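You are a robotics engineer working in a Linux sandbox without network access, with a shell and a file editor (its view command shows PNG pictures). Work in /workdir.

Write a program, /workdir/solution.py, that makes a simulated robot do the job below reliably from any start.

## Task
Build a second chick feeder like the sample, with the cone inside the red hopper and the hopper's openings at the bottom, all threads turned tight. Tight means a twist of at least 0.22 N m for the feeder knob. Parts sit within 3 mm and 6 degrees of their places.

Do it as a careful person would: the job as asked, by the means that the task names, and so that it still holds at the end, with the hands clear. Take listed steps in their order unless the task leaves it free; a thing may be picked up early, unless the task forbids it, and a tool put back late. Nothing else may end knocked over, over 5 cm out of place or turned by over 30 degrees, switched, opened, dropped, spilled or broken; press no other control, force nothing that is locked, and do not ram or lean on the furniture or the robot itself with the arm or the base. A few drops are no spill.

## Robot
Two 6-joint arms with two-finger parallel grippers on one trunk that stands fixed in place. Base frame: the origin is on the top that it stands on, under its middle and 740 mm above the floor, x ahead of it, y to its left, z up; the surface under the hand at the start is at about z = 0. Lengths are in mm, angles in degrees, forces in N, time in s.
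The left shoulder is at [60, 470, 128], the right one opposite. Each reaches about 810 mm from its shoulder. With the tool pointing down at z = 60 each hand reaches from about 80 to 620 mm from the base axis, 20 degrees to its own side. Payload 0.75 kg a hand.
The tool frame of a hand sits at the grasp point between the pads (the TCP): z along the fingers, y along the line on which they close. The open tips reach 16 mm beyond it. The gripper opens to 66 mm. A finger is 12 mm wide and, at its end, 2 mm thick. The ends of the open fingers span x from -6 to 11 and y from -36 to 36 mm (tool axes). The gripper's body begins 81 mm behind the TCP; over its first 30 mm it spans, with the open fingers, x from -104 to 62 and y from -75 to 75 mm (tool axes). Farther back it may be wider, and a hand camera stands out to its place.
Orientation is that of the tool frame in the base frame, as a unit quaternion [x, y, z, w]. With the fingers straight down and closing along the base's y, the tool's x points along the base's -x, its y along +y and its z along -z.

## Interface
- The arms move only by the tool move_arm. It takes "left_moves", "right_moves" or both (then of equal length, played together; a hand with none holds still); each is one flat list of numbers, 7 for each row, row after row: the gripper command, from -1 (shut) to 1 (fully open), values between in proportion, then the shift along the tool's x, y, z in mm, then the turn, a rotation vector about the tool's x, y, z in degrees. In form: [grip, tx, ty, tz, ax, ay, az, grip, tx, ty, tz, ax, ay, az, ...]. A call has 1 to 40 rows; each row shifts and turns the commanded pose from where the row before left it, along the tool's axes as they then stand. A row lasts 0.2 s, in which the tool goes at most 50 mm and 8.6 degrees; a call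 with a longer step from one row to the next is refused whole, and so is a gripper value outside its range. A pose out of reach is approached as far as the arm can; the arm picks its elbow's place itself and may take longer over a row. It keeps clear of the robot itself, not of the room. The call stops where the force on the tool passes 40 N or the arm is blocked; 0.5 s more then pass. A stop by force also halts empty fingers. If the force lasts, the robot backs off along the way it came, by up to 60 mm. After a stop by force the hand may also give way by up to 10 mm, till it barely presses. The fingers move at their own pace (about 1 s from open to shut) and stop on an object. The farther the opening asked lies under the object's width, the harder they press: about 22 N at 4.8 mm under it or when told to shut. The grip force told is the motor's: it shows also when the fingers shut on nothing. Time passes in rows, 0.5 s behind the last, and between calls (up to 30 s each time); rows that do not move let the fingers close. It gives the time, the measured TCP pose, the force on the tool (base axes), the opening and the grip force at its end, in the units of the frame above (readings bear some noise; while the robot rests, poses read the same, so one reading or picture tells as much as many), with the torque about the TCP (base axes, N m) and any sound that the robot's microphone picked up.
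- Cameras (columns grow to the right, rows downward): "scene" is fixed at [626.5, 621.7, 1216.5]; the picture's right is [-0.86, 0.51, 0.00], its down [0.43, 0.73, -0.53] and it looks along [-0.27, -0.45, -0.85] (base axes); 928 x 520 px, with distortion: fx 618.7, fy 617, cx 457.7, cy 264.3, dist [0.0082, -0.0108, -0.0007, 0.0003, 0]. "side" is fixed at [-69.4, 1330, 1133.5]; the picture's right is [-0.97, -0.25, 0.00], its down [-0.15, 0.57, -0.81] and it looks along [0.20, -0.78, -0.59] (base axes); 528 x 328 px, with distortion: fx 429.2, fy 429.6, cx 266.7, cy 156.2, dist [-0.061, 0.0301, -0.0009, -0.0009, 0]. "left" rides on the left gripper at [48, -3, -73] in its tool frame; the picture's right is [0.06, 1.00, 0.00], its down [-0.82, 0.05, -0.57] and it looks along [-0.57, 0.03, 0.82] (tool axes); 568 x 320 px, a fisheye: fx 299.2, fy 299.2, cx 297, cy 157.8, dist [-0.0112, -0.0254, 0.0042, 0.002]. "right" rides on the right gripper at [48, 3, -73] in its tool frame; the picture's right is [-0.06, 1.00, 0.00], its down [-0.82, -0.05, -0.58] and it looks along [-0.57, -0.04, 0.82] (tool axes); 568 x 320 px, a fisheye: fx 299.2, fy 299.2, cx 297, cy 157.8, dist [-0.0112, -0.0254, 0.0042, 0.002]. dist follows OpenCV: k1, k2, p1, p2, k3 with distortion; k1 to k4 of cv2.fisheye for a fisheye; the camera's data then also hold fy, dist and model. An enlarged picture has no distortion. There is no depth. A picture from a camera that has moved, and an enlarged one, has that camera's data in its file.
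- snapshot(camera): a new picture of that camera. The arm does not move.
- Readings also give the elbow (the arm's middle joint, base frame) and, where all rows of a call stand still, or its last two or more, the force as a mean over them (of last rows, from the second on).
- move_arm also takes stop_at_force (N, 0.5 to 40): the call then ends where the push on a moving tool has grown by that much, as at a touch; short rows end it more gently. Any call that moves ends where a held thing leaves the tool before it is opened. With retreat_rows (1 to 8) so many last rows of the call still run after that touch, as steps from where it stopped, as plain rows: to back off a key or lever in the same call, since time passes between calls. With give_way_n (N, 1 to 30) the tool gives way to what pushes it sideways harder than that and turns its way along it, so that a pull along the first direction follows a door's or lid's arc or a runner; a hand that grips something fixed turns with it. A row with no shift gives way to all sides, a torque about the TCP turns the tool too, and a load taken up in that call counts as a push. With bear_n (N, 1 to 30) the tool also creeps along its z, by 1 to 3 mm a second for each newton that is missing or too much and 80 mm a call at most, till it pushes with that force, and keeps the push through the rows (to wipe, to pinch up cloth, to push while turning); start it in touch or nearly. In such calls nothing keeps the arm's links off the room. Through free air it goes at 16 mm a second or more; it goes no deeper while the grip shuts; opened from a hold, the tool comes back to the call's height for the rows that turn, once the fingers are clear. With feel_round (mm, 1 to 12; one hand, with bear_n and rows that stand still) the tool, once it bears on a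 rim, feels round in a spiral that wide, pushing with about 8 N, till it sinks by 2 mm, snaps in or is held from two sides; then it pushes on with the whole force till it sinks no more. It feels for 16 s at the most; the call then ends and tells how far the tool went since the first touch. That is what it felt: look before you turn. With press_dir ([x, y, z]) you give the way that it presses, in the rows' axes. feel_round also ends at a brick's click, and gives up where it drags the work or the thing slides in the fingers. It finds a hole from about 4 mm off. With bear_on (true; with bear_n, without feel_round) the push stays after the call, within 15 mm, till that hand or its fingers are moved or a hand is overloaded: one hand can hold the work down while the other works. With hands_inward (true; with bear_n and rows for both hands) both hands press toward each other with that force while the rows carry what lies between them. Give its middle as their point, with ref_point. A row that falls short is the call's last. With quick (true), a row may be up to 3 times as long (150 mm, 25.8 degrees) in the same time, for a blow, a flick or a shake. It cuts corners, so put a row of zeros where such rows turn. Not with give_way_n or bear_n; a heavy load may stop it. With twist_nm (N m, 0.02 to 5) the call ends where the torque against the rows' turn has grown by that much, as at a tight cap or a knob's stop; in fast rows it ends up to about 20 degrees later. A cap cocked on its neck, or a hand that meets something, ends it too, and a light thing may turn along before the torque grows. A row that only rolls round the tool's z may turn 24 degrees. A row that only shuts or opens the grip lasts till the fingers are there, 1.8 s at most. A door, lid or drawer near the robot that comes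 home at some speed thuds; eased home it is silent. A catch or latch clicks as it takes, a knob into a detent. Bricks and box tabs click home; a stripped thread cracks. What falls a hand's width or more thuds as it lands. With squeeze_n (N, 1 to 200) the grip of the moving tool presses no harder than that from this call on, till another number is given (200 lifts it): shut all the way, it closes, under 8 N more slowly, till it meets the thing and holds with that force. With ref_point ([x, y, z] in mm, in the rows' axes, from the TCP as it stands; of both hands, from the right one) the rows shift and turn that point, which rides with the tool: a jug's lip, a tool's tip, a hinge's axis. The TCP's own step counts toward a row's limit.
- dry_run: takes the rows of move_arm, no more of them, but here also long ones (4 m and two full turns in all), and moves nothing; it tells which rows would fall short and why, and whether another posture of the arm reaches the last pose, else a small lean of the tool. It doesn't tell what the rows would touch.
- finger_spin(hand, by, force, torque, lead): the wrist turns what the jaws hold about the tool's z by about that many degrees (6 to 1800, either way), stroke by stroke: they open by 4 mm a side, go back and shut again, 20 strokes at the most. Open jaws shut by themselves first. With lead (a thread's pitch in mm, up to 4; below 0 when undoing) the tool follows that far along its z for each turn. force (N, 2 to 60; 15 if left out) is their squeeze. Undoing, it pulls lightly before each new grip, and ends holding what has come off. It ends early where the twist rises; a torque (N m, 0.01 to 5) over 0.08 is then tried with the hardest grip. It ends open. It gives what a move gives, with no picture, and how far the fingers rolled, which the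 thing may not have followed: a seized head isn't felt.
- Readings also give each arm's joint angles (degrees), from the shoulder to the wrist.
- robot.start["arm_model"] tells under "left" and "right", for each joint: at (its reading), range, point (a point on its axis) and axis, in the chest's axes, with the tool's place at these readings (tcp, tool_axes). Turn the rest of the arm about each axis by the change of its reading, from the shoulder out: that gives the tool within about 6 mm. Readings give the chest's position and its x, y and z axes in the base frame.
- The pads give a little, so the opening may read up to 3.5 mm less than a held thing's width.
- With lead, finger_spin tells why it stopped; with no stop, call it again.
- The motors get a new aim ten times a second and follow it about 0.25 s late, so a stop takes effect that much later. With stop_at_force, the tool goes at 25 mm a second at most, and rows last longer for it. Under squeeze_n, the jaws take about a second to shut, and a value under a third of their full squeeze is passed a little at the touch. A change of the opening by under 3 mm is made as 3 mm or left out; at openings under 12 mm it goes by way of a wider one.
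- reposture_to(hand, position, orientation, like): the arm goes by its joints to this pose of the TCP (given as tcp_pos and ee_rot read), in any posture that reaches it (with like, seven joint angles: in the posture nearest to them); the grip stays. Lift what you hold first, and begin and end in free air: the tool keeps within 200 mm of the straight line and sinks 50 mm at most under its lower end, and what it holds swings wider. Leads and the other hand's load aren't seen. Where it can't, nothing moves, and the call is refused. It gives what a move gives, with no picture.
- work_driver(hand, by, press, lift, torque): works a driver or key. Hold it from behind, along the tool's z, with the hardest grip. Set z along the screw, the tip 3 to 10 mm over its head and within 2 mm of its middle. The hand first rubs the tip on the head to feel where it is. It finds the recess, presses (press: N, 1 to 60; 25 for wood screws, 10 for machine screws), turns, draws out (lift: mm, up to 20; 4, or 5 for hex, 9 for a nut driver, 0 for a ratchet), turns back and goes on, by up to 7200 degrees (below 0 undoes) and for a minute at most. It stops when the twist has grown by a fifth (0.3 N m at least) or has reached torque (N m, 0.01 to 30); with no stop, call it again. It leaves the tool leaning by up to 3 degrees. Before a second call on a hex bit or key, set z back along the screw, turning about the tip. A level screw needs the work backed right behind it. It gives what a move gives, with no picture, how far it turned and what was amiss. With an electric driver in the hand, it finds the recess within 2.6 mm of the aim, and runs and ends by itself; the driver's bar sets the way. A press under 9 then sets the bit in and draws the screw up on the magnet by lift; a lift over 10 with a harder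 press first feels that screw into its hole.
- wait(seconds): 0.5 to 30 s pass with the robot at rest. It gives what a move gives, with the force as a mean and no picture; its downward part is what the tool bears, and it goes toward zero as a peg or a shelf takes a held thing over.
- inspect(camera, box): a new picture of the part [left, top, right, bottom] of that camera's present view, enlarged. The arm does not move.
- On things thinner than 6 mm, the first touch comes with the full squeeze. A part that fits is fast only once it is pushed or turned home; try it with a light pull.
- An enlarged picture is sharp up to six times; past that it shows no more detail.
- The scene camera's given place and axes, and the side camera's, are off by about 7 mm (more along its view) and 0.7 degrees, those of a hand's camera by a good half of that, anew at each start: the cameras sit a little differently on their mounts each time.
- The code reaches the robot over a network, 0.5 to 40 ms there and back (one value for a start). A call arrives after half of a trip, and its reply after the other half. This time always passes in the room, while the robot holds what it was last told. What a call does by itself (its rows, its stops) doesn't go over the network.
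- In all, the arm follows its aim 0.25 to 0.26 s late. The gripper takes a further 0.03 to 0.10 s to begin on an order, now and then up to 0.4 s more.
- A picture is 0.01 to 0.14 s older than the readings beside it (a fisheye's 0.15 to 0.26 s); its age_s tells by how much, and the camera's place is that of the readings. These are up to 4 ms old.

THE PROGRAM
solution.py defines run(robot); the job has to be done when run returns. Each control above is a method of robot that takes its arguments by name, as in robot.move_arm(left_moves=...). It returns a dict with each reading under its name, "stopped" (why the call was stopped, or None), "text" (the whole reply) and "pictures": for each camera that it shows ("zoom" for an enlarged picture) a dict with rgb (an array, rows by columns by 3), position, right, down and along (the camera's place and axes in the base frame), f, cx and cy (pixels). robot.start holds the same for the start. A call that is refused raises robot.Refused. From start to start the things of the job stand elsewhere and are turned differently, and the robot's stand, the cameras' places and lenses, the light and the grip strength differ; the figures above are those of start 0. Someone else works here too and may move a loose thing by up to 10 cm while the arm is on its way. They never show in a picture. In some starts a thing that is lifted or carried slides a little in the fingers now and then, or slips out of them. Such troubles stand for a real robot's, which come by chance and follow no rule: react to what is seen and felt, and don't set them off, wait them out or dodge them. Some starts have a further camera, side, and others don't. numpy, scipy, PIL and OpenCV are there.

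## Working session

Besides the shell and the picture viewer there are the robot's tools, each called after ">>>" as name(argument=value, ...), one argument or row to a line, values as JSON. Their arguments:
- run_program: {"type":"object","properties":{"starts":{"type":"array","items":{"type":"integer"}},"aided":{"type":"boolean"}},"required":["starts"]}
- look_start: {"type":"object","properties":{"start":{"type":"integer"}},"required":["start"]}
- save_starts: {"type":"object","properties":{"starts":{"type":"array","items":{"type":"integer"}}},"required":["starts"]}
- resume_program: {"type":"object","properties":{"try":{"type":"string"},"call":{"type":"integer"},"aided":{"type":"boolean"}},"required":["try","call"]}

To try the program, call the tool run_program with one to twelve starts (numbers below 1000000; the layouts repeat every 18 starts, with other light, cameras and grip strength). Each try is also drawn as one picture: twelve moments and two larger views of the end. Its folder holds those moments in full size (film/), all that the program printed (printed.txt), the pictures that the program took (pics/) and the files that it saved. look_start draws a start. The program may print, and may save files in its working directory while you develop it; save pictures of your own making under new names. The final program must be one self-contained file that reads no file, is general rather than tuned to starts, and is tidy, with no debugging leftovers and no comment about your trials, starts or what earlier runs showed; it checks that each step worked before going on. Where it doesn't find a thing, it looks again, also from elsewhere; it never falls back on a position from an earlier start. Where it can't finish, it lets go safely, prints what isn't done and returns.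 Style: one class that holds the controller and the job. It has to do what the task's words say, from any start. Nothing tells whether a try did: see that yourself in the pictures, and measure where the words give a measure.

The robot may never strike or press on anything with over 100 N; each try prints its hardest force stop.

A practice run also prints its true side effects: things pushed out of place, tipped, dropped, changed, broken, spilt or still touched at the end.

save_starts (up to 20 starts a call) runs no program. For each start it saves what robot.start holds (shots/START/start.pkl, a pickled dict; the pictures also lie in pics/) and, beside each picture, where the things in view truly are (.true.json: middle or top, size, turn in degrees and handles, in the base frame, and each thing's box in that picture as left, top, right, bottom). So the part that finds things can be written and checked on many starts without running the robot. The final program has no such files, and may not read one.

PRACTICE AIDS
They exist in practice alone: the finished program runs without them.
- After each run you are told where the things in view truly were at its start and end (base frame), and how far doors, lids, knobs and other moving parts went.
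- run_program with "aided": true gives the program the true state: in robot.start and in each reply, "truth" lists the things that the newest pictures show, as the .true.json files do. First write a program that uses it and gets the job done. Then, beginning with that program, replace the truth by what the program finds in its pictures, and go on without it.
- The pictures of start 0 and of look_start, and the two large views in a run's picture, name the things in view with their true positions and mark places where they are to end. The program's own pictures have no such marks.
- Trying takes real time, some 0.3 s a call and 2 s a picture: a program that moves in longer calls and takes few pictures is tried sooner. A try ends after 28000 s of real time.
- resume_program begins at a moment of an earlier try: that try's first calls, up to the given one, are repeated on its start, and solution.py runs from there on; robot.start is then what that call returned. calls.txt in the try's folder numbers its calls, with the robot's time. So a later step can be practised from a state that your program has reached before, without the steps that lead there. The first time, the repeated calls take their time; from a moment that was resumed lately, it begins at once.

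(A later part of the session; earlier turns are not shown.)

>>> run_program(
  starts=[4],
  aided=true,
)

```text
start 4: the program crashed; ended at 46 s after 61 calls; force stops 0; side effects: none; picture: runs/004_start4/film.png
truly, at the start (base frame, mm): feeder dish middle [213.0, -11.0, 83.0], turned -45.0 degrees; guard bar middle [263.0, 325.0, 51.0], turned -90.0 degrees; guard bar middle [263.0, 275.0, 51.0], turned -90.0 degrees; guard bar middle [263.0, 225.0, 51.0], turned -90.0 degrees; guard bar middle [263.0, 175.0, 51.0], turned -90.0 degrees; guard bar middle [207.0, 300.0, 51.0], turned -90.0 degrees; guard bar middle [207.0, 250.0, 51.0], turned -90.0 degrees; guard bar middle [207.0, 200.0, 51.0], turned -90.0 degrees; spreader cone middle [372.0, 177.0, 24.0], turned 70.0 degrees; guard ring middle [254.0, -295.0, 6.0], turned -90.0 degrees; hopper tube middle [421.0, 333.0, 63.0], turned 12.0 degrees; hopper lid middle [456.0, -158.0, 12.0], turned 166.0 degrees; feeder knob middle [409.0, 16.0, 16.0], turned -31.0 degrees; sample feeder middle [570.0, 140.0, 91.0], turned -80.0 degrees; sample sign middle [560.0, -90.0, 30.0], turned -94.0 degrees
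truly, at the end (base frame, mm): feeder dish middle [213.0, -11.0, 83.0], turned -45.0 degrees; guard bar middle [263.0, 325.0, 51.0], turned -90.0 degrees; guard bar middle [263.0, 275.0, 51.0], turned -90.0 degrees; guard bar middle [263.0, 225.0, 51.0], turned -90.0 degrees; guard bar middle [263.0, 175.0, 51.0], turned -90.0 degrees; guard bar middle [207.0, 300.0, 51.0], turned -90.0 degrees; guard bar middle [207.0, 250.0, 51.0], turned -90.0 degrees; guard bar middle [207.0, 200.0, 51.0], turned -90.0 degrees; spreader cone middle [372.0, 177.0, 24.0], turned 70.0 degrees; guard ring middle [254.0, -295.0, 6.0], turned -90.0 degrees; hopper tube middle [421.0, 333.0, 63.0], turned 12.0 degrees; hopper lid middle [456.0, -158.0, 12.0], turned 166.0 degrees; feeder knob middle [409.0, 16.0, 16.0], turned -31.0 degrees; sample feeder middle [570.0, 140.0, 91.0], turned -80.0 degrees; sample sign middle [560.0, -90.0, 30.0], turned -94.0 degrees
5, 0.6, 96.2, 44.3] None [] 0.3
[0, 0, 0, 0, 1, 0]x1         t=38.8 p=[316.6 214.6 253.2] dp=[-0.6  0.2  0.4] dr=[0.2 0.8 0.1] F=[-2.0, 1.5, -1.8] q=[44.3, 2.0, 0.0, 82.8, 1.0, 97.2, 44.3] None [] 0.3
[0, 0, 0, 0, 1, 0]x1         t=39.5 p=[316.4 214.2 253.3] dp=[-0.2 -0.4  0.1] dr=[-0.2  0.8  0. ] F=[-3.2, 1.7, -2.0] q=[44.0, 2.4, 0.0, 82.4, 1.7, 97.7, 44.1] None [] 0.4
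[0, 0, 0, 0, -1, 0]x1        t=40.2 p=[318.5 213.5 253.2] dp=[ 2.1 -0.7 -0.1] dr=[ 0.  -0.2  0.1] F=[1.7, -1.2, 1.2] q=[44.0, 2.6, 0.0, 82.1, 1.5, 97.5, 44.0] None [] 0.4
[0, 0, 0, 0, -1, 0]x1        t=40.9 p=[319.3 213.1 251.4] dp=[ 0.8 -0.4 -1.8] dr=[ 0.2 -0.6 -0. ] F=[2.2, -1.3, 2.1] q=[44.2, 2.6, 0.0, 82.4, 1.0, 97.1, 44.2] None [] 0.3
[0, 0, 0, 0, -1, 0]x1        t=41.6 p=[319.3 212.6 249.5] dp=[ 0.  -0.5 -1.9] dr=[-0.  -0.9 -0.1] F=[3.9, -3.2, 1.8] q=[44.6, 2.1, 0.0, 83.3, 0.3, 95.9, 44.5] None [] 0.6
[0, 0, 0, 0, 0, 1]x1         t=42.3 p=[319.2 212.5 249.5] dp=[-0.1 -0.1  0. ] dr=[-0.   0.  -0.7] F=[1.4, -0.1, -0.6] q=[44.7, 2.1, 0.0, 83.3, 0.3, 95.9, 43.9] None [] 0.3
[0, 0, 0, 0, 0, 1]x1         t=43.0 p=[319.2 212.5 249.5] dp=[0. 0. 0.] dr=[-0.  -0.1 -1.4] F=[1.5, -1.7, 0.9] q=[44.7, 2.1, 0.0, 83.3, 0.3, 95.9, 42.5] None [] 0.3
[0, 0, 0, 0, 0, 1]x1         t=43.8 p=[319.2 212.5 249.5] dp=[0. 0. 0.] dr=[-0.   0.1 -0.8] F=[1.6, -1.8, 0.8] q=[44.7, 2.1, 0.0, 83.3, 0.3, 95.9, 41.6] None [] 0.3
[0, 0, 0, 0, 0, -1]x1        t=44.5 p=[319.2 212.5 249.5] dp=[0. 0. 0.] dr=[ 0.1 -0.1  0.2] F=[1.9, -1.5, 0.2] q=[44.7, 2.1, 0.0, 83.3, 0.3, 95.9, 42.0] None [] 0.3
[0, 0, 0, 0, 0, -1]x1        t=45.2 p=[319.2 212.5 249.5] dp=[0. 0. 0.] dr=[-0.1 -0.   1.3] F=[1.6, -1.2, 0.7] q=[44.7, 2.1, 0.0, 83.3, 0.3, 95.9, 43.1] None [] 0.3
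[0, 0, 0, 0, 0, -1]x1        t=45.9 p=[319.2 212.5 249.5] dp=[0. 0. 0.] dr=[0.  0.1 0.9] F=[1.2, -1.2, 0.2] q=[44.7, 2.1, 0.0, 83.3, 0.3, 95.9, 44.0] None [] 0.4
Traceback (most recent call last):
  File "solution.py", line 31, in run
    t0=time.time(); o=robot.snapshot(camera='left'); show('snap',o,t0); print(o['text'])
                                                     ~~~~^^^^^^^^^^^^^
  File "solution.py", line 7, in show
    p=np.array(o['left_tcp_pos']); dp=p-np.array(last[0]['left_tcp_pos'])
               ~^^^^^^^^^^^^^^^^
KeyError: 'left_tcp_pos'
```

```bash
cd /workdir; cat $(ls -d runs/*/ | tail -1)printed.txt | cut -c1-900; ls $(ls -d runs/*/ | tail -1)pics
```

```text
[0, 0, 0, 0, 0, 0]x1         t=0.7 p=[317.8 153.3 251.6] dp=[0. 0. 0.] dr=[0. 0. 0.] F=[-0.9, 0.8, -0.5] q=[50.9, 10.6, 0.0, 71.8, 0.0, 98.4, 50.6] None [] 0.4
clock: 0.7
left_tcp_pos: [317.8, 153.3, 251.6]
left_ee_rot: [0.003, 1.0, 0.006, -0.004]
left_ft_force: [-0.9, 0.8, -0.5]
left_mean force: [-0.53, 0.36, -0.58]
left_moment: [-0.06, 0.0, -0.02]
left_grip_width: 65.9
left_finger_force: 0.0
left_joint angles: [50.9, 10.6, 0.0, 71.8, 0.0, 98.4, 50.6]
left_elbow: [131.9, 382.0, 411.8]
right_tcp_pos: [279.3, -69.3, 261.9]
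right_ee_rot: [-0.002, 1.0, -0.007, -0.004]
right_ft_force: [-0.3, -0.9, 0.7]
right_mean force: [-0.15, -0.11, -0.13]
right_moment: [0.0, -0.06, 0.02]
right_grip_width: 65.9
right_finger_force: 0.1
right_joint angles: [61.3, 22.7, 0.0, 51.9, 0.1, 106.3, 61.1]
right_elbow: [141.9, -319.9, 382.0]
left joints allow a turn about the tool's z of: [220.0, -120.0]
chest position: [-0.0, 0.0, 128.1]
chest axes: [[1.0, 0.0, 0.0], [0.0, 1.0, 0.0], [0.0, 0.0, 1.0]]
[0, 0, 0, 0, 0, 0]x1         t=1.4 p=[317.8 153.3 251.6] dp=[0. 0. 0.] dr=[0. 0. 0.] F=[-0.6, -0.1, -0.6] q=[50.9, 10.6, 0.0, 71.8, 0.0, 98.4, 50.6] None [] 0.3
[0, 20, 0, 0, 0, 0]x3        t=2.6 p=[318.7 211.1 248.7] dp=[ 0.9 57.8 -2.9] dr=[0.5 0.6 0.1] F=[2.5, -1.6, 1.2] q=[45.1, 2.3, 0.0, 83.3, -0.1, 95.9, 44.9] None [] 0.5
[0, 0, 0, 0, 0, 0]x3         t=3.7 p=[318.5 211.3 248.3] dp=[-0.2  0.2 -0.4] dr=[0. 0. 0.] F=[2.3, -3.2, 1.0] q=[45.1, 2.3, 0.0, 83.4, -0.1, 95.9, 44.8] None [] 0.5
[0, 0, 0, 0, 0, 0]x3         t=4.8 p=[318.5 211.3 248.3] dp=[0. 0. 0.] dr=[0. 0. 0.] F=[3.1, -3.2, 1.4] q=[45.1, 2.3, 0.0, 83.4, -0.1, 95.9, 44.8] None [] 0.5
wait                         t=7.3 p=[318.5 211.3 248.3] dp=[0. 0. 0.] dr=[0. 0. 0.] F=[3.0, -3.3, 1.8] q=[45.1, 2.3, 0.0, 83.4, -0.1, 95.9, 44.8] None [] 1.0
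[1, 0, 0, 0, 0, 0]x1         t=8.0 p=[317.9 212.  248.2] dp=[-0.6  0.7 -0.1] dr=[0. 0. 0.] F=[2.4, -2.8, 1.9] q=[45.1, 2.2, 0.0, 83.5, -0.1, 95.8, 44.8] None [] 0.6
[1, 0, 0, 0, 0, 0]x1         t=8.7 p=[317.8 212.1 248.7] dp=[-0.1  0.1  0.5] dr=[-0.  -0.1 -0. ] F=[2.9, -2.5, 1.4] q=[45.1, 2.1, 0.0, 83.5, -0.1, 95.8, 44.8] None [] 0.3
[1, 0, 0, 0, 0, 0]x1         t=9.4 p=[316.5 212.6 248.7] dp=[-1.3  0.5  0. ] dr=[-0.   0.1 -0.1] F=[3.2, -3.4, 1.4] q=[45.2, 1.9, 0.0, 83.8, -0.1, 95.8, 44.8] None [] 0.3
[1, 0, 0, 0, 0, 0]x1         t=10.1 p=[315.5 212.3 248.5] dp=[-1.  -0.3 -0.2] dr=[0. 0. 0.] F=[3.0, -1.9, 1.9] q=[45.3, 1.8, 0.0, 83.9, -0.1, 95.8, 44.9] None [] 0.3
[1, 0, 0, 0, 0, 0]x1         t=10.8 p=[315. 212. 249.] dp=[-0.5 -0.3  0.5] dr=[0. 0. 0.] F=[1.8, -1.9, 1.2] q=[45.4, 1.7, 0.0, 83.9, -0.1, 95.8, 45.0] None [] 0.3
[1, 0, 0, 0, 0, 0]x1         t=11.6 p=[313.6 212.7 248.9] dp=[-1.4  0.7 -0.1] dr=[ 0.1 -0.  -0. ] F=[3.1, -3.9, 1.4] q=[45.5, 1.5, 0.0, 84.3, -0.1, 95.8, 45.1] None [] 0.3
[-1, 0, 0, 0, 0, 0]x1        t=12.3 p=[313.6 212.7 248.9] dp=[0. 0. 0.] dr=[0. 0. 0.] F=[2.1, -2.0, 0.5] q=[45.5, 1.5, 0.0, 84.3, -0.1, 95.8, 45.1] None [] 0.3
[-1, 0, 0, 0, 0, 0]x1        t=13.0 p=[313.6 212.7 248.9] dp=[0. 0. 0.] dr=[0. 0. 0.] F=[0.9, -0.9, 0.0] q=[45.5, 1.5, 0.0, 84.3, -0.1, 95.8, 45.1] None [] 0.3
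[-1, 0, 0, 0, 0, 0]x1        t=13.7 p=[313.6 212.7 248.9] dp=[0. 0. 0.] dr=[0. 0. 0.] F=[-0.1, -0.1, -1.6] q=[45.5, 1.5, 0.0, 84.3, -0.1, 95.8, 45.1] None [] 0.6
[-1, 0, 0, 0, 0, 0]x1        t=14.4 p=[314.6 212.6 249.8] dp=[ 1.  -0.1  0.9] dr=[-0.2 -0.1  0. ] F=[-1.2, 1.2, -0.9] q=[45.3, 1.5, 0.0, 84.0, -0.1, 95.8, 45.0] None [] 0.3
[-1, 0, 0, 0, 0, 0]x1        t=15.1 p=[315.1 213.3 250. ] dp=[0.5 0.7 0.2] dr=[0. 0. 0.] F=[-1.9, 0.8, -1.2] q=[45.2, 1.5, 0.0, 84.0, -0.1, 95.8, 44.9] None [] 0.3
[-1, 0, 0, 0, 0, 0]x1        t=15.8 p=[315.8 213.9 250.1] dp=[0.7 0.6 0.1] dr=[ 0.  -0.   0.1] F=[-1.6, 1.8, -2.1] q=[45.1, 1.5, 0.0, 84.0, -0.1, 95.8, 44.8] None [] 0.3
[0, 1, 0, 0, 0, 0]x1         t=16.5 p=[316.4 214.2 250.1] dp=[0.6 0.3 0. ] dr=[0. 0. 0.] F=[-0.5, -0.2, -0.5] q=[44.9, 1.5, 0.0, 84.0, -0.1, 95.8, 44.7] None [] 0.3
[0, 1, 0, 0, 0, 0]x1         t=17.2 p=[316.9 214.7 250.1] dp=[0.5 0.5 0. ] dr=[-0.   0.  -0.1] F=[0.0, 0.8, 0.2] q=[44.8, 1.5, 0.0, 84.0, -0.1, 95.8, 44.5] None [] 0.3
[0, 1, 0, 0, 0, 0]x1         t=18.0 p=[317.6 215.7 250. ] dp=[ 0.7  1.  -0.1] dr=[ 0.  -0.   0.1] F=[1.1, -0.4, 0.3] q=[44.7, 1.5, 0.0, 84.0, -0.1, 95.8, 44.4] None [] 0.3
[0, 1, 0, 0, 0, 0]x1         t=18.7 p=[317.6 215.7 250. ] dp=[0. 0. 0.] dr=[0. 0. 0.] F=[1.9, -1.6, 1.2] q=[44.7, 1.5, 0.0, 84.0, -0.1, 95.8, 44.4] None [] 0.3
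[0, 1, 0, 0, 0, 0]x1         t=19.4 p=[318.3 216.5 250. ] dp=[0.7 0.8 0. ] dr=[0. 0. 0.] F=[2.7, -1.9, 0.8] q=[44.5, 1.5, 0.0, 84.0, -0.1, 95.8, 44.2] None [] 0.6
[0, 1, 0, 0, 0, 0]x1         t=20.1 p=[318.9 217.  249.9] dp=[ 0.6  0.5 -0.1] dr=[-0.   0.  -0.1] F=[3.0, -2.6, 0.7] q=[44.4, 1.5, 0.0, 84.0, -0.1, 95.8, 44.1] None [] 0.3
[0, -1, 0, 0, 0, 0]x1        t=20.8 p=[318.9 217.  249.9] dp=[0. 0. 0.] dr=[0. 0. 0.] F=[1.0, -2.0, 0.4] q=[44.4, 1.5, 0.0, 84.0, -0.1, 95.8, 44.1] None [] 0.3
[0, -1, 0, 0, 0, 0]x1        t=21.5 p=[318.9 217.  249.9] dp=[0. 0. 0.] dr=[0. 0. 0.] F=[0.9, -1.6, 0.4] q=[44.4, 1.5, 0.0, 84.0, -0.1, 95.8, 44.1] None [] 0.3
[0, -1, 0, 0, 0, 0]x1        t=22.2 p=[318.7 216.8 249.9] dp=[-0.2 -0.2  0. ] dr=[0. 0. 0.] F=[0.0, 0.4, -0.3] q=[44.4, 1.5, 0.0, 84.0, -0.1, 95.8, 44.1] None [] 0.3
[0, -1, 0, 0, 0, 0]x1        t=22.9 p=[318.5 216.6 249.9] dp=[-0.2 -0.2  0. ] dr=[0. 0. 0.] F=[-0.5, 0.4, -1.1] q=[44.5, 1.5, 0.0, 84.0, -0.1, 95.8, 44.1] None [] 0.3
[0, -1, 0, 0, 0, 0]x1        t=23.6 p=[317.4 215.7 250. ] dp=[-1.1 -0.9  0.1] dr=[0. 0. 0.] F=[0.3, 0.6, -0.3] q=[44.7, 1.5, 0.0, 84.0, -0.1, 95.8, 44.4] None [] 0.3
[0, -1, 0, 0, 0, 0]x1        t=24.4 p=[317.4 215.4 250.4] dp=[ 0.  -0.3  0.4] dr=[-0.1 -0.1  0.1] F=[-1.6, 1.6, -0.9] q=[44.7, 1.5, 0.0, 84.0, -0.1, 95.8, 44.4] None [] 0.3
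[0, 0, 1, 0, 0, 0]x1         t=25.1 p=[317.5 215.  251. ] dp=[ 0.1 -0.4  0.6] dr=[-0.  -0.1 -0. ] F=[-1.3, 1.2, -1.1] q=[44.8, 1.5, 0.0, 83.9, -0.1, 95.8, 44.5] None [] 0.6
[0, 0, 1, 0, 0, 0]x1         t=25.8 p=[317.3 214.8 251. ] dp=[-0.2 -0.2  0. ] dr=[-0.1  0.   0. ] F=[-0.8, 0.6, -0.7] q=[44.8, 1.5, 0.0, 83.9, -0.1, 95.8, 44.5] None [] 0.3
[0, 0, 1, 0, 0, 0]x1         t=26.5 p=[317.5 214.  250.9] dp=[ 0.2 -0.8 -0.1] dr=[-0.1 -0.1 -0. ] F=[0.3, -0.4, -0.5] q=[44.8, 1.5, 0.0, 83.9, -0.1, 95.6, 44.5] None [] 0.3
[0, 0, 1, 0, 0, 0]x1         t=27.2 p=[318.2 213.4 250.9] dp=[ 0.7 -0.6  0. ] dr=[-0.1 -0.2 -0.1] F=[1.7, -1.1, 1.8] q=[44.8, 1.5, 0.0, 83.9, -0.1, 95.4, 44.5] None [] 0.3
[0, 0, 1, 0, 0, 0]x1         t=27.9 p=[318.  213.6 249.6] dp=[-0.2  0.2 -1.3] dr=[0.  0.1 0. ] F=[0.7, -0.9, 2.2] q=[44.9, 1.5, 0.0, 84.1, -0.1, 95.2, 44.5] None [] 0.3
[0, 0, 1, 0, 0, 0]x1         t=28.6 p=[318.2 213.6 247.9] dp=[ 0.2  0.  -1.7] dr=[0. 0. 0.] F=[1.4, -1.2, 1.8] q=[44.9, 1.5, 0.0, 84.5, -0.1, 94.8, 44.5] None [] 0.3
[0, 0, -1, 0, 0, 0]x1        t=29.3 p=[318.2 213.6 247.8] dp=[ 0.   0.  -0.1] dr=[0. 0. 0.] F=[1.1, 0.3, -0.3] q=[44.9, 1.5, 0.0, 84.5, -0.1, 94.8, 44.5] None [] 0.3
[0, 0, -1, 0, 0, 0]x1        t=30.1 p=[318.2 213.6 247.8] dp=[0. 0. 0.] dr=[0. 0. 0.] F=[-1.4, 0.3, -1.8] q=[44.8, 1.5, 0.0, 84.5, -0.1, 94.8, 44.5] None [] 0.3
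[0, 0, -1, 0, 0, 0]x1        t=30.8 p=[317.7 214.1 247.8] dp=[-0.5  0.5  0. ] dr=[0.2 0.1 0.1] F=[-1.0, 1.2, -1.3] q=[44.8, 1.5, 0.0, 84.5, -0.1, 95.0, 44.5] None [] 0.6
[0, 0, -1, 0, 0, 0]x1        t=31.5 p=[317.5 213.8 249.1] dp=[-0.2 -0.3  1.3] dr=[-0.1  0.  -0.1] F=[-0.9, 2.0, -1.3] q=[44.9, 1.5, 0.0, 84.2, -0.1, 95.3, 44.6] None [] 0.3
[0, 0, -1, 0, 0, 0]x1        t=32.2 p=[317.5 213.7 250.1] dp=[ 0.  -0.1  1. ] dr=[0. 0. 0.] F=[-1.2, 1.1, -1.7] q=[44.9, 1.5, 0.0, 84.0, -0.1, 95.4, 44.6] None [] 0.3
[0, 0, -1, 0, 0, 0]x1        t=32.9 p=[317.6 213.8 251.1] dp=[0.1 0.1 1. ] dr=[0. 0. 0.] F=[-2.4, 1.1, -2.2] q=[44.9, 1.5, 0.0, 83.8, -0.1, 95.6, 44.6] None [] 0.3
[0, 0, 0, 1, 0, 0]x1         t=33.6 p=[319.1 212.5 250.3] dp=[ 1.5 -1.3 -0.8] dr=[-0.9  0.1  0.1] F=[2.2, -1.8, 0.9] q=[44.5, 1.5, 0.0, 84.0, 0.7, 94.9, 44.3] None [] 0.3
[0, 0, 0, 1, 0, 0]x1         t=34.3 p=[319.  211.9 248.7] dp=[-0.1 -0.6 -1.6] dr=[-0.5  0.   0. ] F=[2.5, -1.7, 1.7] q=[44.3, 1.4, 0.0, 84.4, 1.1, 94.3, 44.2] None [] 0.3
[0, 0, 0, 1, 0, 0]x1         t=35.0 p=[318.8 211.9 249.7] dp=[-0.2  0.   1. ] dr=[-1.3  0.1  0.1] F=[2.1, -2.5, 1.8] q=[43.9, 0.8, 0.0, 85.0, 1.9, 93.5, 43.8] None [] 0.3
[0, 0, 0, -1, 0, 0]x1        t=35.7 p=[318.4 213.4 249.4] dp=[-0.4  1.5 -0.3] dr=[ 0.6  0.1 -0.1] F=[-0.5, 1.0, -1.9] q=[43.9, 0.8, 0.0, 85.1, 1.6, 93.9, 43.7] None [] 0.3
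[0, 0, 0, -1, 0, 0]x1        t=36.6 p=[316.5 214.  252.8] dp=[-1.9  0.6  3.4] dr=[ 1.  -0.5 -0.1] F=[-1.3, 1.2, -1.4] q=[44.6, 0.8, 0.0, 84.4, 0.7, 94.9, 44.3] None [] 0.7
[0, 0, 0, -1, 0, 0]x1        t=37.4 p=[317.4 214.1 252.3] dp=[ 0.9  0.1 -0.5] dr=[ 0.3 -0.   0.1] F=[-1.3, 0.9, -0.2] q=[44.7, 1.0, 0.0, 84.2, 0.3, 95.1, 44.4] None [] 0.3
[0, 0, 0, 0, 1, 0]x1         t=38.1 p=[317.2 214.4 252.8] dp=[-0.2  0.3  0.5] dr=[ 0.5  0.8 -0. ] F=[-2.7, 2.4, -2.3] q=[44.5, 1.5, 0.0, 83.5, 0.6, 96.2, 44.3] None [] 0.3
[0, 0, 0, 0, 1, 0]x1         t=38.8 p=[316.6 214.6 253.2] dp=[-0.6  0.2  0.4] dr=[0.2 0.8 0.1] F=[-2.0, 1.5, -1.8] q=[44.3, 2.0, 0.0, 82.8, 1.0, 97.2, 44.3] None [] 0.3
[0, 0, 0, 0, 1, 0]x1         t=39.5 p=[316.4 214.2 253.3] dp=[-0.2 -0.4  0.1] dr=[-0.2  0.8  0. ] F=[-3.2, 1.7, -2.0] q=[44.0, 2.4, 0.0, 82.4, 1.7, 97.7, 44.1] None [] 0.4
[0, 0, 0, 0, -1, 0]x1        t=40.2 p=[318.5 213.5 253.2] dp=[ 2.1 -0.7 -0.1] dr=[ 0.  -0.2  0.1] F=[1.7, -1.2, 1.2] q=[44.0, 2.6, 0.0, 82.1, 1.5, 97.5, 44.0] None [] 0.4
[0, 0, 0, 0, -1, 0]x1        t=40.9 p=[319.3 213.1 251.4] dp=[ 0.8 -0.4 -1.8] dr=[ 0.2 -0.6 -0. ] F=[2.2, -1.3, 2.1] q=[44.2, 2.6, 0.0, 82.4, 1.0, 97.1, 44.2] None [] 0.3
[0, 0, 0, 0, -1, 0]x1        t=41.6 p=[319.3 212.6 249.5] dp=[ 0.  -0.5 -1.9] dr=[-0.  -0.9 -0.1] F=[3.9, -3.2, 1.8] q=[44.6, 2.1, 0.0, 83.3, 0.3, 95.9, 44.5] None [] 0.6
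[0, 0, 0, 0, 0, 1]x1         t=42.3 p=[319.2 212.5 249.5] dp=[-0.1 -0.1  0. ] dr=[-0.   0.  -0.7] F=[1.4, -0.1, -0.6] q=[44.7, 2.1, 0.0, 83.3, 0.3, 95.9, 43.9] None [] 0.3
[0, 0, 0, 0, 0, 1]x1         t=43.0 p=[319.2 212.5 249.5] dp=[0. 0. 0.] dr=[-0.  -0.1 -1.4] F=[1.5, -1.7, 0.9] q=[44.7, 2.1, 0.0, 83.3, 0.3, 95.9, 42.5] None [] 0.3
[0, 0, 0, 0, 0, 1]x1         t=43.8 p=[319.2 212.5 249.5] dp=[0. 0. 0.] dr=[-0.   0.1 -0.8] F=[1.6, -1.8, 0.8] q=[44.7, 2.1, 0.0, 83.3, 0.3, 95.9, 41.6] None [] 0.3
[0, 0, 0, 0, 0, -1]x1        t=44.5 p=[319.2 212.5 249.5] dp=[0. 0. 0.] dr=[ 0.1 -0.1  0.2] F=[1.9, -1.5, 0.2] q=[44.7, 2.1, 0.0, 83.3, 0.3, 95.9, 42.0] None [] 0.3
[0, 0, 0, 0, 0, -1]x1        t=45.2 p=[319.2 212.5 249.5] dp=[0. 0. 0.] dr=[-0.1 -0.   1.3] F=[1.6, -1.2, 0.7] q=[44.7, 2.1, 0.0, 83.3, 0.3, 95.9, 43.1] None [] 0.3
[0, 0, 0, 0, 0, -1]x1        t=45.9 p=[319.2 212.5 249.5] dp=[0. 0. 0.] dr=[0.  0.1 0.9] F=[1.2, -1.2, 0.2] q=[44.7, 2.1, 0.0, 83.3, 0.3, 95.9, 44.0] None [] 0.4
Traceback (most recent call last):
  File "solution.py", line 31, in run
    t0=time.time(); o=robot.snapshot(camera='left'); show('snap',o,t0); print(o['text'])
                                                     ~~~~^^^^^^^^^^^^^
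  File "solution.py", line 7, in show
    p=np.array(o['left_tcp_pos']); dp=p-np.array(last[0]['left_tcp_pos'])
               ~^^^^^^^^^^^^^^^^
KeyError: 'left_tcp_pos'
000_left.json
000_left.png
000_right.json
000_right.png
000_scene.json
000_scene.png
000_side.json
000_side.png
068_left.json
068_left.png
```

```bash
cd /workdir; mkdir -p dev; cat > dev/mini.py <<'E'
import numpy as np, pickle, time
from scipy.spatial.transform import Rotation as Rot
LOG=open('log.txt','w')
def log(*a):
    print(*a,file=LOG,flush=True)
np.set_printoptions(suppress=True,precision=2,linewidth=200)
def toolR(yaw=0,tilt=0,roll=0):
    base=np.diag([-1.,1,-1])
    return Rot.from_euler('z',yaw,degrees=True).as_matrix()@Rot.from_euler('y',-tilt,degrees=True).as_matrix()@base@Rot.from_euler('z',roll,degrees=True).as_matrix()
class Mini:
    def __init__(s,robot):
        s.r=robot; s.o=robot.start; s.grip={'left':1,'right':1}; s.shots=[]
    def pose(s,h):
        return np.array(s.o[h+'_tcp_pos'],float),Rot.from_quat(s.o[h+'_ee_rot']).as_matrix()
    def step(s,h,p1,R1,v=30,**k):
        p0,R0=s.pose(h); dp=np.array(p1)-p0; rv=Rot.from_matrix(R0.T@R1).as_rotvec(degrees=True)
        n=int(max(1,np.ceil(np.linalg.norm(dp)/v),np.ceil(np.linalg.norm(rv)/8)))
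        rows=[]
        for i in range(n):
            Ri=R0@Rot.from_rotvec(rv*i/n,degrees=True).as_matrix()
            rows+= [s.grip[h],*(Ri.T@dp/n),*(rv/n)]
        rows+=[s.grip[h],0,0,0,0,0,0]
        s.o=s.r.move_arm(**{h+'_moves':[float(x) for x in rows]},**k)
        if s.o['stopped']: log('stopped',s.o['stopped'])
    def go(s,h,p,R,n=2,v=30):
        for i in range(n): s.step(h,p,R,v)
        q,Q=s.pose(h); log('go',h,np.array(p),'err',q-p,Rot.from_matrix(Q@R.T).as_rotvec(degrees=True),s.o[h+'_joint angles'],s.o[h+'_ft_force'])
    def setgrip(s,h,w,**k):
        s.grip[h]=w/33-1
        s.o=s.r.move_arm(**{h+'_moves':[s.grip[h],0,0,0,0,0,0]},**k)
    def shot(s,cam,tag,box=None):
        if box is None: p=s.r.snapshot(camera=cam)['pictures'][cam]
        else: p=s.r.inspect(camera=cam,box=box)['pictures']['zoom']
        s.shots.append(dict(cam=cam,tag=tag,box=box,pic=p,o={k:v for k,v in s.o.items() if k not in('pictures','text')}))
        return p
    def save(s):
        pickle.dump(s.shots,open('shots.pkl','wb'))
E
cat > dev/e1.py <<'E'
def run(robot):
    m=Mini(robot)
    m.go('right',[300,-350,280],toolR(0))
    D=np.array([213,-11,0.])
    k=0
    for dx,dy,z,yaw,tilt in [(0,0,230,0,0),(30,0,230,0,0),(30,40,230,0,0),(0,0,230,-70,0),(0,0,230,-130,0),(0,0,230,40,0),(0,0,230,-180,0),(-10,60,230,-70,15),(-20,80,230,-70,30),(40,40,230,-70,-10)]:
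        m.go('left',D+[dx,dy,z],toolR(yaw,tilt))
        if k==0: m.shot('left',k)
        p=m.shot('left',k,[110,0,480,210]); log({a:(b.shape if a=='rgb' else b) for a,b in p.items()})
        k+=1
    p=m.shot('left',k,[0,0,568,320]); log({a:(b.shape if a=='rgb' else b) for a,b in p.items()})
    p=m.shot('left',k,[450,0,550,100]); log({a:(b.shape if a=='rgb' else b) for a,b in p.items()})
    o=robot.dry_run(left_moves=[1,0,0,400,0,0,0]); log(o)
    m.save()
E
cat dev/mini.py dev/e1.py > solution.py
```

```text
(no output)
```

>>> run_program(
  starts=[4],
  aided=true,
)

```text
start 4: the program ran to its end; ended at 38 s after 36 calls; force stops 0; side effects: none; picture: runs/005_start4/film.png
truly, at the start (base frame, mm): feeder dish middle [213.0, -11.0, 83.0], turned -45.0 degrees; guard bar middle [263.0, 325.0, 51.0], turned -90.0 degrees; guard bar middle [263.0, 275.0, 51.0], turned -90.0 degrees; guard bar middle [263.0, 225.0, 51.0], turned -90.0 degrees; guard bar middle [263.0, 175.0, 51.0], turned -90.0 degrees; guard bar middle [207.0, 300.0, 51.0], turned -90.0 degrees; guard bar middle [207.0, 250.0, 51.0], turned -90.0 degrees; guard bar middle [207.0, 200.0, 51.0], turned -90.0 degrees; spreader cone middle [372.0, 177.0, 24.0], turned 70.0 degrees; guard ring middle [254.0, -295.0, 6.0], turned -90.0 degrees; hopper tube middle [421.0, 333.0, 63.0], turned 12.0 degrees; hopper lid middle [456.0, -158.0, 12.0], turned 166.0 degrees; feeder knob middle [409.0, 16.0, 16.0], turned -31.0 degrees; sample feeder middle [570.0, 140.0, 91.0], turned -80.0 degrees; sample sign middle [560.0, -90.0, 30.0], turned -94.0 degrees
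truly, at the end (base frame, mm): feeder dish middle [213.0, -11.0, 83.0], turned -45.0 degrees; guard bar middle [263.0, 325.0, 51.0], turned -90.0 degrees; guard bar middle [263.0, 275.0, 51.0], turned -90.0 degrees; guard bar middle [263.0, 225.0, 51.0], turned -90.0 degrees; guard bar middle [263.0, 175.0, 51.0], turned -90.0 degrees; guard bar middle [207.0, 300.0, 51.0], turned -90.0 degrees; guard bar middle [207.0, 250.0, 51.0], turned -90.0 degrees; guard bar middle [207.0, 200.0, 51.0], turned -90.0 degrees; spreader cone middle [372.0, 177.0, 24.0], turned 70.0 degrees; guard ring middle [254.0, -295.0, 6.0], turned -90.0 degrees; hopper tube middle [421.0, 333.0, 63.0], turned 12.0 degrees; hopper lid middle [456.0, -158.0, 12.0], turned 166.0 degrees; feeder knob middle [409.0, 16.0, 16.0], turned -31.0 degrees; sample feeder middle [570.0, 140.0, 91.0], turned -80.0 degrees; sample sign middle [560.0, -90.0, 30.0], turned -94.0 degrees
```

```bash
cd /workdir; R=$(ls -d runs/*/ | tail -1); cat ${R}log.txt | cut -c1-330; cat > dev/mont.py <<'E'
import sys,pickle,numpy as np
from PIL import Image,ImageDraw
def mont(ims,out,cols=3,w=620,labels=None):
    ims=[Image.fromarray(i) if isinstance(i,np.ndarray) else i for i in ims]
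    h=int(w*520/928); rows=-(-len(ims)//cols)
    M=Image.new('RGB',(w*cols,h*rows))
    for i,im in enumerate(ims):
        s=min(w/im.width,h/im.height); im=im.resize((int(im.width*s),int(im.height*s)),Image.LANCZOS)
        if labels: ImageDraw.Draw(im).text((3,3),str(labels[i]),fill=(0,255,255))
        M.paste(im,((i%cols)*w,(i//cols)*h))
    M.save(out)
if __name__=='__main__':
    S=pickle.load(open(sys.argv[1]+'/shots.pkl','rb'))
    idx=eval(sys.argv[2]) if len(sys.argv)>2 else range(len(S))
    cols=int(sys.argv[3]) if len(sys.argv)>3 else 3
    w=int(sys.argv[4]) if len(sys.argv)>4 else 520
    mont([S[i]['pic']['rgb'] for i in idx],'/workdir/v/m.png',cols,w,[f"{i} {S[i]['tag']}" for i in idx])
E
python3 dev/mont.py $R "[0,1,4,5,7,8,9,11,12]"
```

```text
go right [ 300 -350  280] err [-0.7 -1.7 -1.8] [ 0.11  0.57 -0.11] [26.1, -16.4, 0.0, 97.8, 0.3, 99.2, 26.2] [0.8, -0.3, -1.0]
go left [213. -11. 230.] err [-0.7  0.2  0.3] [ 0.11 -0.11  0.34] [72.4, 34.1, 0.0, 39.0, -0.1, 107.0, 72.6] [-1.7, 5.1, -2.2]
{'position': array([165. , -14.8, 302.2]), 'right': array([-0.06,  1.  ,  0.  ]), 'down': array([0.82, 0.05, 0.57]), 'along': array([ 0.57,  0.04, -0.82]), 'f': 343.2, 'cx': 288.2, 'cy': 370.0, 'age_s': 0.207, 'rgb': (568, 568, 3)}
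go left [243. -11. 230.] err [ 1.4 -0.4 -2.3] [0.23 0.   0.  ] [69.1, 38.7, 0.0, 31.4, -0.1, 110.1, 69.0] [-1.5, 4.2, -2.4]
{'position': array([196.7, -15.3, 299.6]), 'right': array([-0.06,  1.  ,  0.  ]), 'down': array([0.82, 0.05, 0.57]), 'along': array([ 0.57,  0.04, -0.82]), 'f': 343.2, 'cx': 288.2, 'cy': 370.0, 'age_s': 0.19, 'rgb': (568, 568, 3)}
go left [243.  29. 230.] err [-0.7 -0.1 -0.4] [-0.34  0.23 -0.23] [67.4, 25.2, 0.0, 54.3, 0.3, 100.3, 67.3] [2.5, -6.5, 1.8]
{'position': array([195. ,  25.8, 301.9]), 'right': array([-0.06,  1.  , -0.01]), 'down': array([0.82, 0.05, 0.57]), 'along': array([ 0.57,  0.03, -0.82]), 'f': 343.2, 'cx': 288.2, 'cy': 370.0, 'age_s': 0.207, 'rgb': (568, 568, 3)}
go left [213. -11. 230.] err [-0.5 -0.3  0. ] [ 0.12 -0.23 -0.3 ] [72.5, 34.1, 0.0, 39.2, -0.2, 106.8, 2.1] [-1.7, 6.5, -3.0]
{'position': array([192.8,  32.3, 301.8]), 'right': array([0.92, 0.39, 0.  ]), 'down': array([ 0.32, -0.75,  0.57]), 'along': array([ 0.23, -0.53, -0.82]), 'f': 343.2, 'cx': 288.2, 'cy': 370.0, 'age_s': 0.198, 'rgb': (568, 568, 3)}
go left [213. -11. 230.] err [-0.4 -0.1 -0.4] [ 0.01  0.26 -0.2 ] [72.3, 34.1, 0.0, 39.2, 0.3, 106.8, -57.9] [-1.3, 5.6, -2.9]
{'position': array([240.9,  27.6, 301.4]), 'right': array([ 0.8 , -0.6 , -0.01]), 'down': array([-0.49, -0.66,  0.58]), 'along': array([-0.35, -0.46, -0.82]), 'f': 343.2, 'cx': 288.2, 'cy': 370.0, 'age_s': 0.198, 'rgb': (568, 568, 3)}
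go left [213. -11. 230.] err [ 0.5  0.  -1. ] [ 0.04 -0.11 -0.23] [72.3, 34.2, 0.0, 39.1, -0.1, 106.8, 112.1] [0.5, 1.6, -1.6]
{'position': array([179.1, -44.5, 301.3]), 'right': array([-0.69,  0.73,  0.  ]), 'down': array([0.6 , 0.56, 0.58]), 'along': array([ 0.42,  0.4 , -0.82]), 'f': 343.2, 'cx': 288.2, 'cy': 370.0, 'age_s': 0.201, 'rgb': (568, 568, 3)}
go left [213. -11. 230.] err [-0.1 -0.3 -0.8] [  0.12   0.37 -77.09] [72.3, 34.5, 0.0, 38.5, 0.1, 107.2, 175.3] [0.7, -3.4, 2.4]
{'position': array([227.2, -57. , 301.1]), 'right': array([-0.96, -0.28,  0.  ]), 'down': array([-0.23,  0.78,  0.58]), 'along': array([-0.17,  0.56, -0.81]), 'f': 343.2, 'cx': 288.2, 'cy': 370.0, 'age_s': 0.19, 'rgb': (568, 568, 3)}
go left [203.  49. 230.] err [0.8 0.7 0.7] [-0.19 -0.02  0.05] [71.3, 6.3, 0.0, 83.0, -0.4, 75.6, 1.4] [1.8, -3.8, 0.7]
{'position': array([178. , 109.2, 287.8]), 'right': array([ 0.92,  0.4 , -0.02]), 'down': array([ 0.27, -0.58,  0.77]), 'along': array([ 0.3 , -0.71, -0.64]), 'f': 343.2, 'cx': 288.2, 'cy': 370.0, 'age_s': 0.204, 'rgb': (568, 568, 3)}
go left [193.  69. 230.] err [-0.8  0.5  0.2] [-0.14  0.05 -0.2 ] [72.1, -6.9, 0.0, 102.6, -1.1, 54.2, 2.3] [0.8, -2.1, -0.1]
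{'position': array([162.8, 141. , 268.7]), 'right': array([ 0.92,  0.39, -0.03]), 'down': array([ 0.19, -0.38,  0.91]), 'along': array([ 0.34, -0.84, -0.42]), 'f': 343.2, 'cx': 288.2, 'cy': 370.0, 'age_s': 0.187, 'rgb': (568, 568, 3)}
go left [253.  29. 230.] err [ 0.1 -0.3  1.8] [-0.21  0.08  0.11] [66.6, 38.9, 0.0, 30.8, -0.6, 120.2, -3.6] [-0.7, 1.2, 0.6]
{'position': array([237.8,  59.7, 311. ]), 'right': array([0.92, 0.4 , 0.01]), 'down': array([ 0.36, -0.83,  0.43]), 'along': array([ 0.18, -0.39, -0.9 ]), 'f': 343.2, 'cx': 288.2, 'cy': 370.0, 'age_s': 0.208, 'rgb': (568, 568, 3)}
{'position': array([237.8,  59.7, 311. ]), 'right': array([0.92, 0.4 , 0.01]), 'down': array([ 0.36, -0.83,  0.43]), 'along': array([ 0.18, -0.39, -0.9 ]), 'f': 132.4, 'cx': 283.8, 'cy': 283.8, 'age_s': 0.195, 'rgb': (568, 568, 3)}
{'position': array([237.8,  59.7, 311. ]), 'right': array([0.92, 0.4 , 0.01]), 'down': array([ 0.36, -0.83,  0.43]), 'along': array([ 0.18, -0.39, -0.9 ]), 'f': 675.2, 'cx': -387.2, 'cy': 654.8, 'age_s': 0.182, 'rgb': (568, 568, 3)}
{'stopped': None, 'text': 'every row is in reach', 'every row is in reach': '', 'truth': [{'name': 'feeder dish', 'centre': [213.0, -11.0, 83.0], 'size': [170.0, 170.0, 165.0], 'yaw': -45.0, 'tilt': 0, 'foot_top_z': [0.0, 165.0]}, {'name': 'guard bar', 'centre': [263.0, 325.0, 51.0], 'size': [16.0, 16.0, 94.0], 'yaw': -90.0, 'ti
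```

View /workdir/v/m.png

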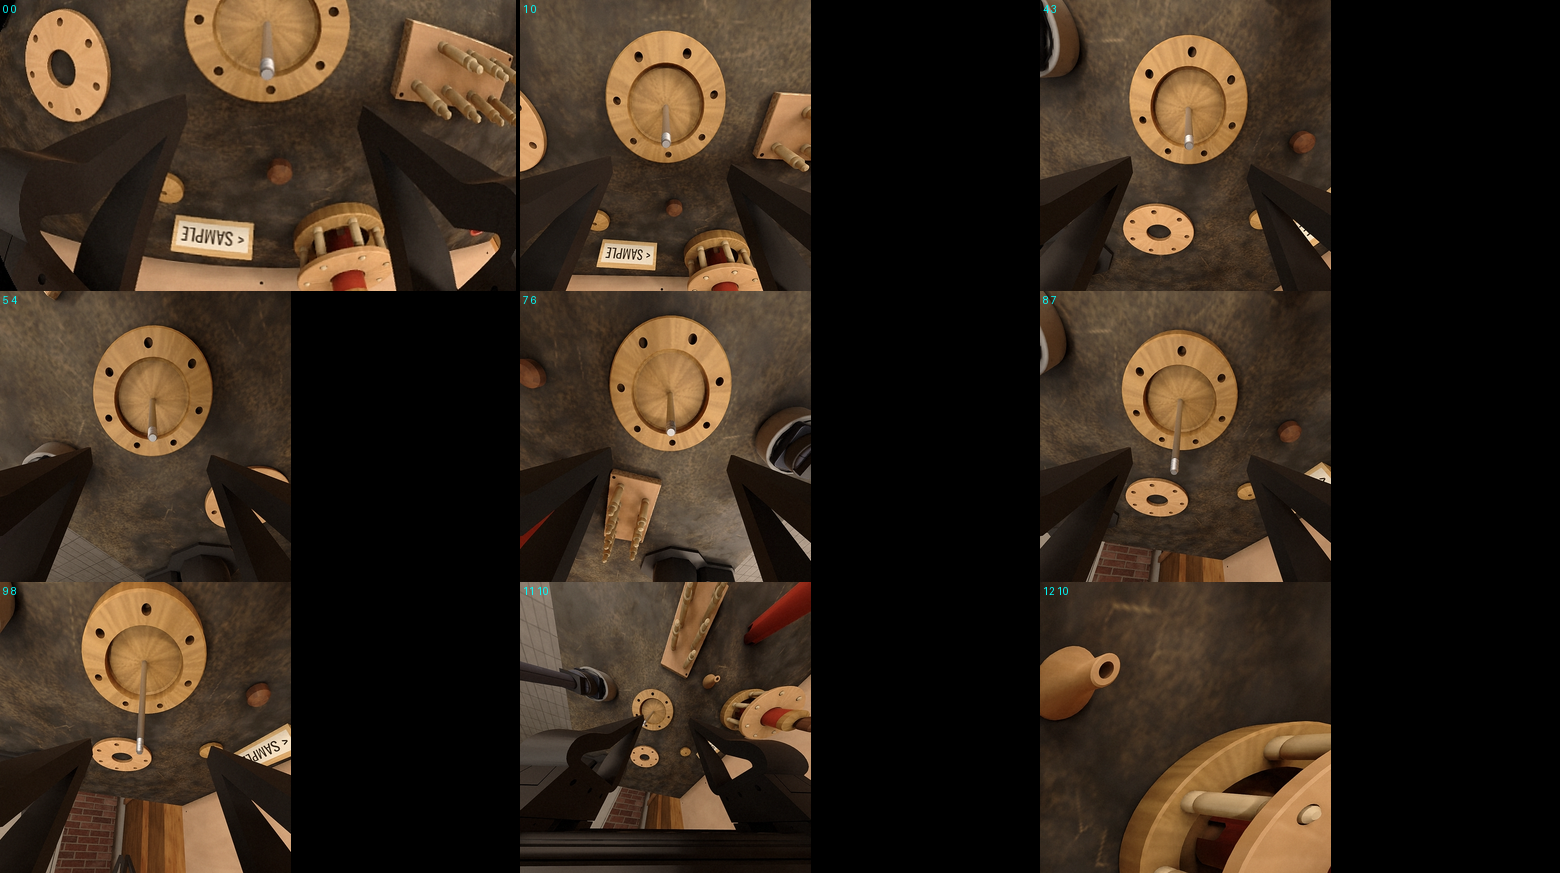

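```bash
cd /workdir; cat >> dev/mini.py <<'E'
import cv2
def zoombox(start_pic,x0,y0,h):
    P=start_pic; K=np.array([[P['f'],0,P['cx']],[0,P['fy'],P['cy']],[0,0,1]]); H,W=P['rgb'].shape[:2]
    pts=np.array([[x0-h,y0],[x0+h,y0]])
    if P['model']=='fisheye':
        uv=cv2.fisheye.distortPoints(pts[None],K,np.array(P['dist'],float))[0]
    else:
        uv=cv2.projectPoints(np.c_[pts,np.ones(2)],np.zeros(3),np.zeros(3),K,np.array(P['dist'],float))[0][:,0]
    v=np.clip(uv[:,1].mean(),4,H-4)
    return [int(max(0,uv[0,0])),int(v-4),int(min(W,uv[1,0])),int(v+4)]
def camnow(m,cam):
    P=m.r.start['pictures'][cam]; Rc=np.array([P['right'],P['down'],P['along']]).T; pc=np.array(P['position'])
    if cam in('left','right'):
        p0=np.array(m.r.start[cam+'_tcp_pos']); R0=Rot.from_quat(m.r.start[cam+'_ee_rot']).as_matrix()
        p,R=m.pose(cam); return p+R@R0.T@(pc-p0),R@R0.T@Rc
    return pc,Rc
def zoomat(m,cam,tag,pt,rad):
    pc,Rc=camnow(m,cam); d=Rc.T@(np.array(pt)-pc)
    return m.shot(cam,tag,zoombox(m.r.start['pictures'][cam],d[0]/d[2],d[1]/d[2],rad/d[2]))
E
cat > dev/e2.py <<'E'
def run(robot):
    m=Mini(robot)
    T={t['name']:np.array(t['centre']) for t in robot.start['truth']}
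    def look(h,name,c,rad,yaw,tilt,dist,up=240):
        R=toolR(yaw,tilt)
        al=R@np.array([-0.57,0,0.82]); cp=np.array(c)-al*dist; p=cp-R@np.array([48,0,-73])
        q,Q=m.pose(h); m.step(h,[q[0],q[1],max(up,q[2])],Q); m.step(h,[p[0],p[1],max(up,p[2])],R); m.go(h,p,R)
        zoomat(m,h,name,c,rad)
    m.go('left',[300,350,260],toolR(0))
    look('right','knob',T['feeder knob'],45,70,35,190)
    look('right','lid',T['hopper lid'],55,40,42,210)
    look('right','lid',T['hopper lid'],50,40,0,150)
    look('right','ring',T['guard ring'],110,40,0,260)
    look('right','ring',T['guard ring'],110,40,-20,260)
    m.go('right',[300,-300,260],toolR(0))
    look('left','bar',[207,200,51],70,-60,25,220)
    look('left','rack',[235,250,51],150,-90,0,300)
    look('left','tube',T['hopper tube'],100,-10,20,280)
    look('left','cone',T['spreader cone'],50,-30,10,200)
    look('left','dish',[213,-11,60],130,-70,25,300)
    # the two grippers look at each other
    m.go('left',[300,110,280],toolR(-90,40))
    m.go('right',[300,-90,250],toolR(0,0))
    zoomat(m,'left','gripper',[300,-90,310],130)
    m.setgrip('right',0)
    m.go('right',[300,-90,250],toolR(90,0))
    zoomat(m,'left','gripper',[300,-90,310],130)
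    m.shot('right','own',[110,100,480,210])
    m.go('right',[300,-90,250],toolR(-85,0))
    zoomat(m,'left','gripper',[300,-90,310],130)
    m.save()
E
cat dev/mini.py dev/e2.py > solution.py
```

```text
(no output)
```

>>> run_program(
  starts=[4],
  aided=true,
)

```text
start 4: the program ran to its end; ended at 86 s after 67 calls; force stops 0; side effects: none; picture: runs/006_start4/film.png
truly, at the start (base frame, mm): feeder dish middle [213.0, -11.0, 83.0], turned -45.0 degrees; guard bar middle [263.0, 325.0, 51.0], turned -90.0 degrees; guard bar middle [263.0, 275.0, 51.0], turned -90.0 degrees; guard bar middle [263.0, 225.0, 51.0], turned -90.0 degrees; guard bar middle [263.0, 175.0, 51.0], turned -90.0 degrees; guard bar middle [207.0, 300.0, 51.0], turned -90.0 degrees; guard bar middle [207.0, 250.0, 51.0], turned -90.0 degrees; guard bar middle [207.0, 200.0, 51.0], turned -90.0 degrees; spreader cone middle [372.0, 177.0, 24.0], turned 70.0 degrees; guard ring middle [254.0, -295.0, 6.0], turned -90.0 degrees; hopper tube middle [421.0, 333.0, 63.0], turned 12.0 degrees; hopper lid middle [456.0, -158.0, 12.0], turned 166.0 degrees; feeder knob middle [409.0, 16.0, 16.0], turned -31.0 degrees; sample feeder middle [570.0, 140.0, 91.0], turned -80.0 degrees; sample sign middle [560.0, -90.0, 30.0], turned -94.0 degrees
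truly, at the end (base frame, mm): feeder dish middle [145.0, -79.0, 83.0], turned -45.0 degrees; guard bar middle [263.0, 325.0, 51.0], turned -90.0 degrees; guard bar middle [263.0, 275.0, 51.0], turned -90.0 degrees; guard bar middle [263.0, 225.0, 51.0], turned -90.0 degrees; guard bar middle [263.0, 175.0, 51.0], turned -90.0 degrees; guard bar middle [207.0, 300.0, 51.0], turned -90.0 degrees; guard bar middle [207.0, 250.0, 51.0], turned -90.0 degrees; guard bar middle [207.0, 200.0, 51.0], turned -90.0 degrees; spreader cone middle [372.0, 177.0, 24.0], turned 70.0 degrees; guard ring middle [254.0, -295.0, 6.0], turned -90.0 degrees; hopper tube middle [421.0, 333.0, 63.0], turned 12.0 degrees; hopper lid middle [456.0, -158.0, 12.0], turned 166.0 degrees; feeder knob middle [409.0, 16.0, 16.0], turned -31.0 degrees; sample sign middle [560.0, -90.0, 30.0], turned -94.0 degrees; sample feeder middle [570.0, 140.0, 91.0], turned -80.0 degrees
```

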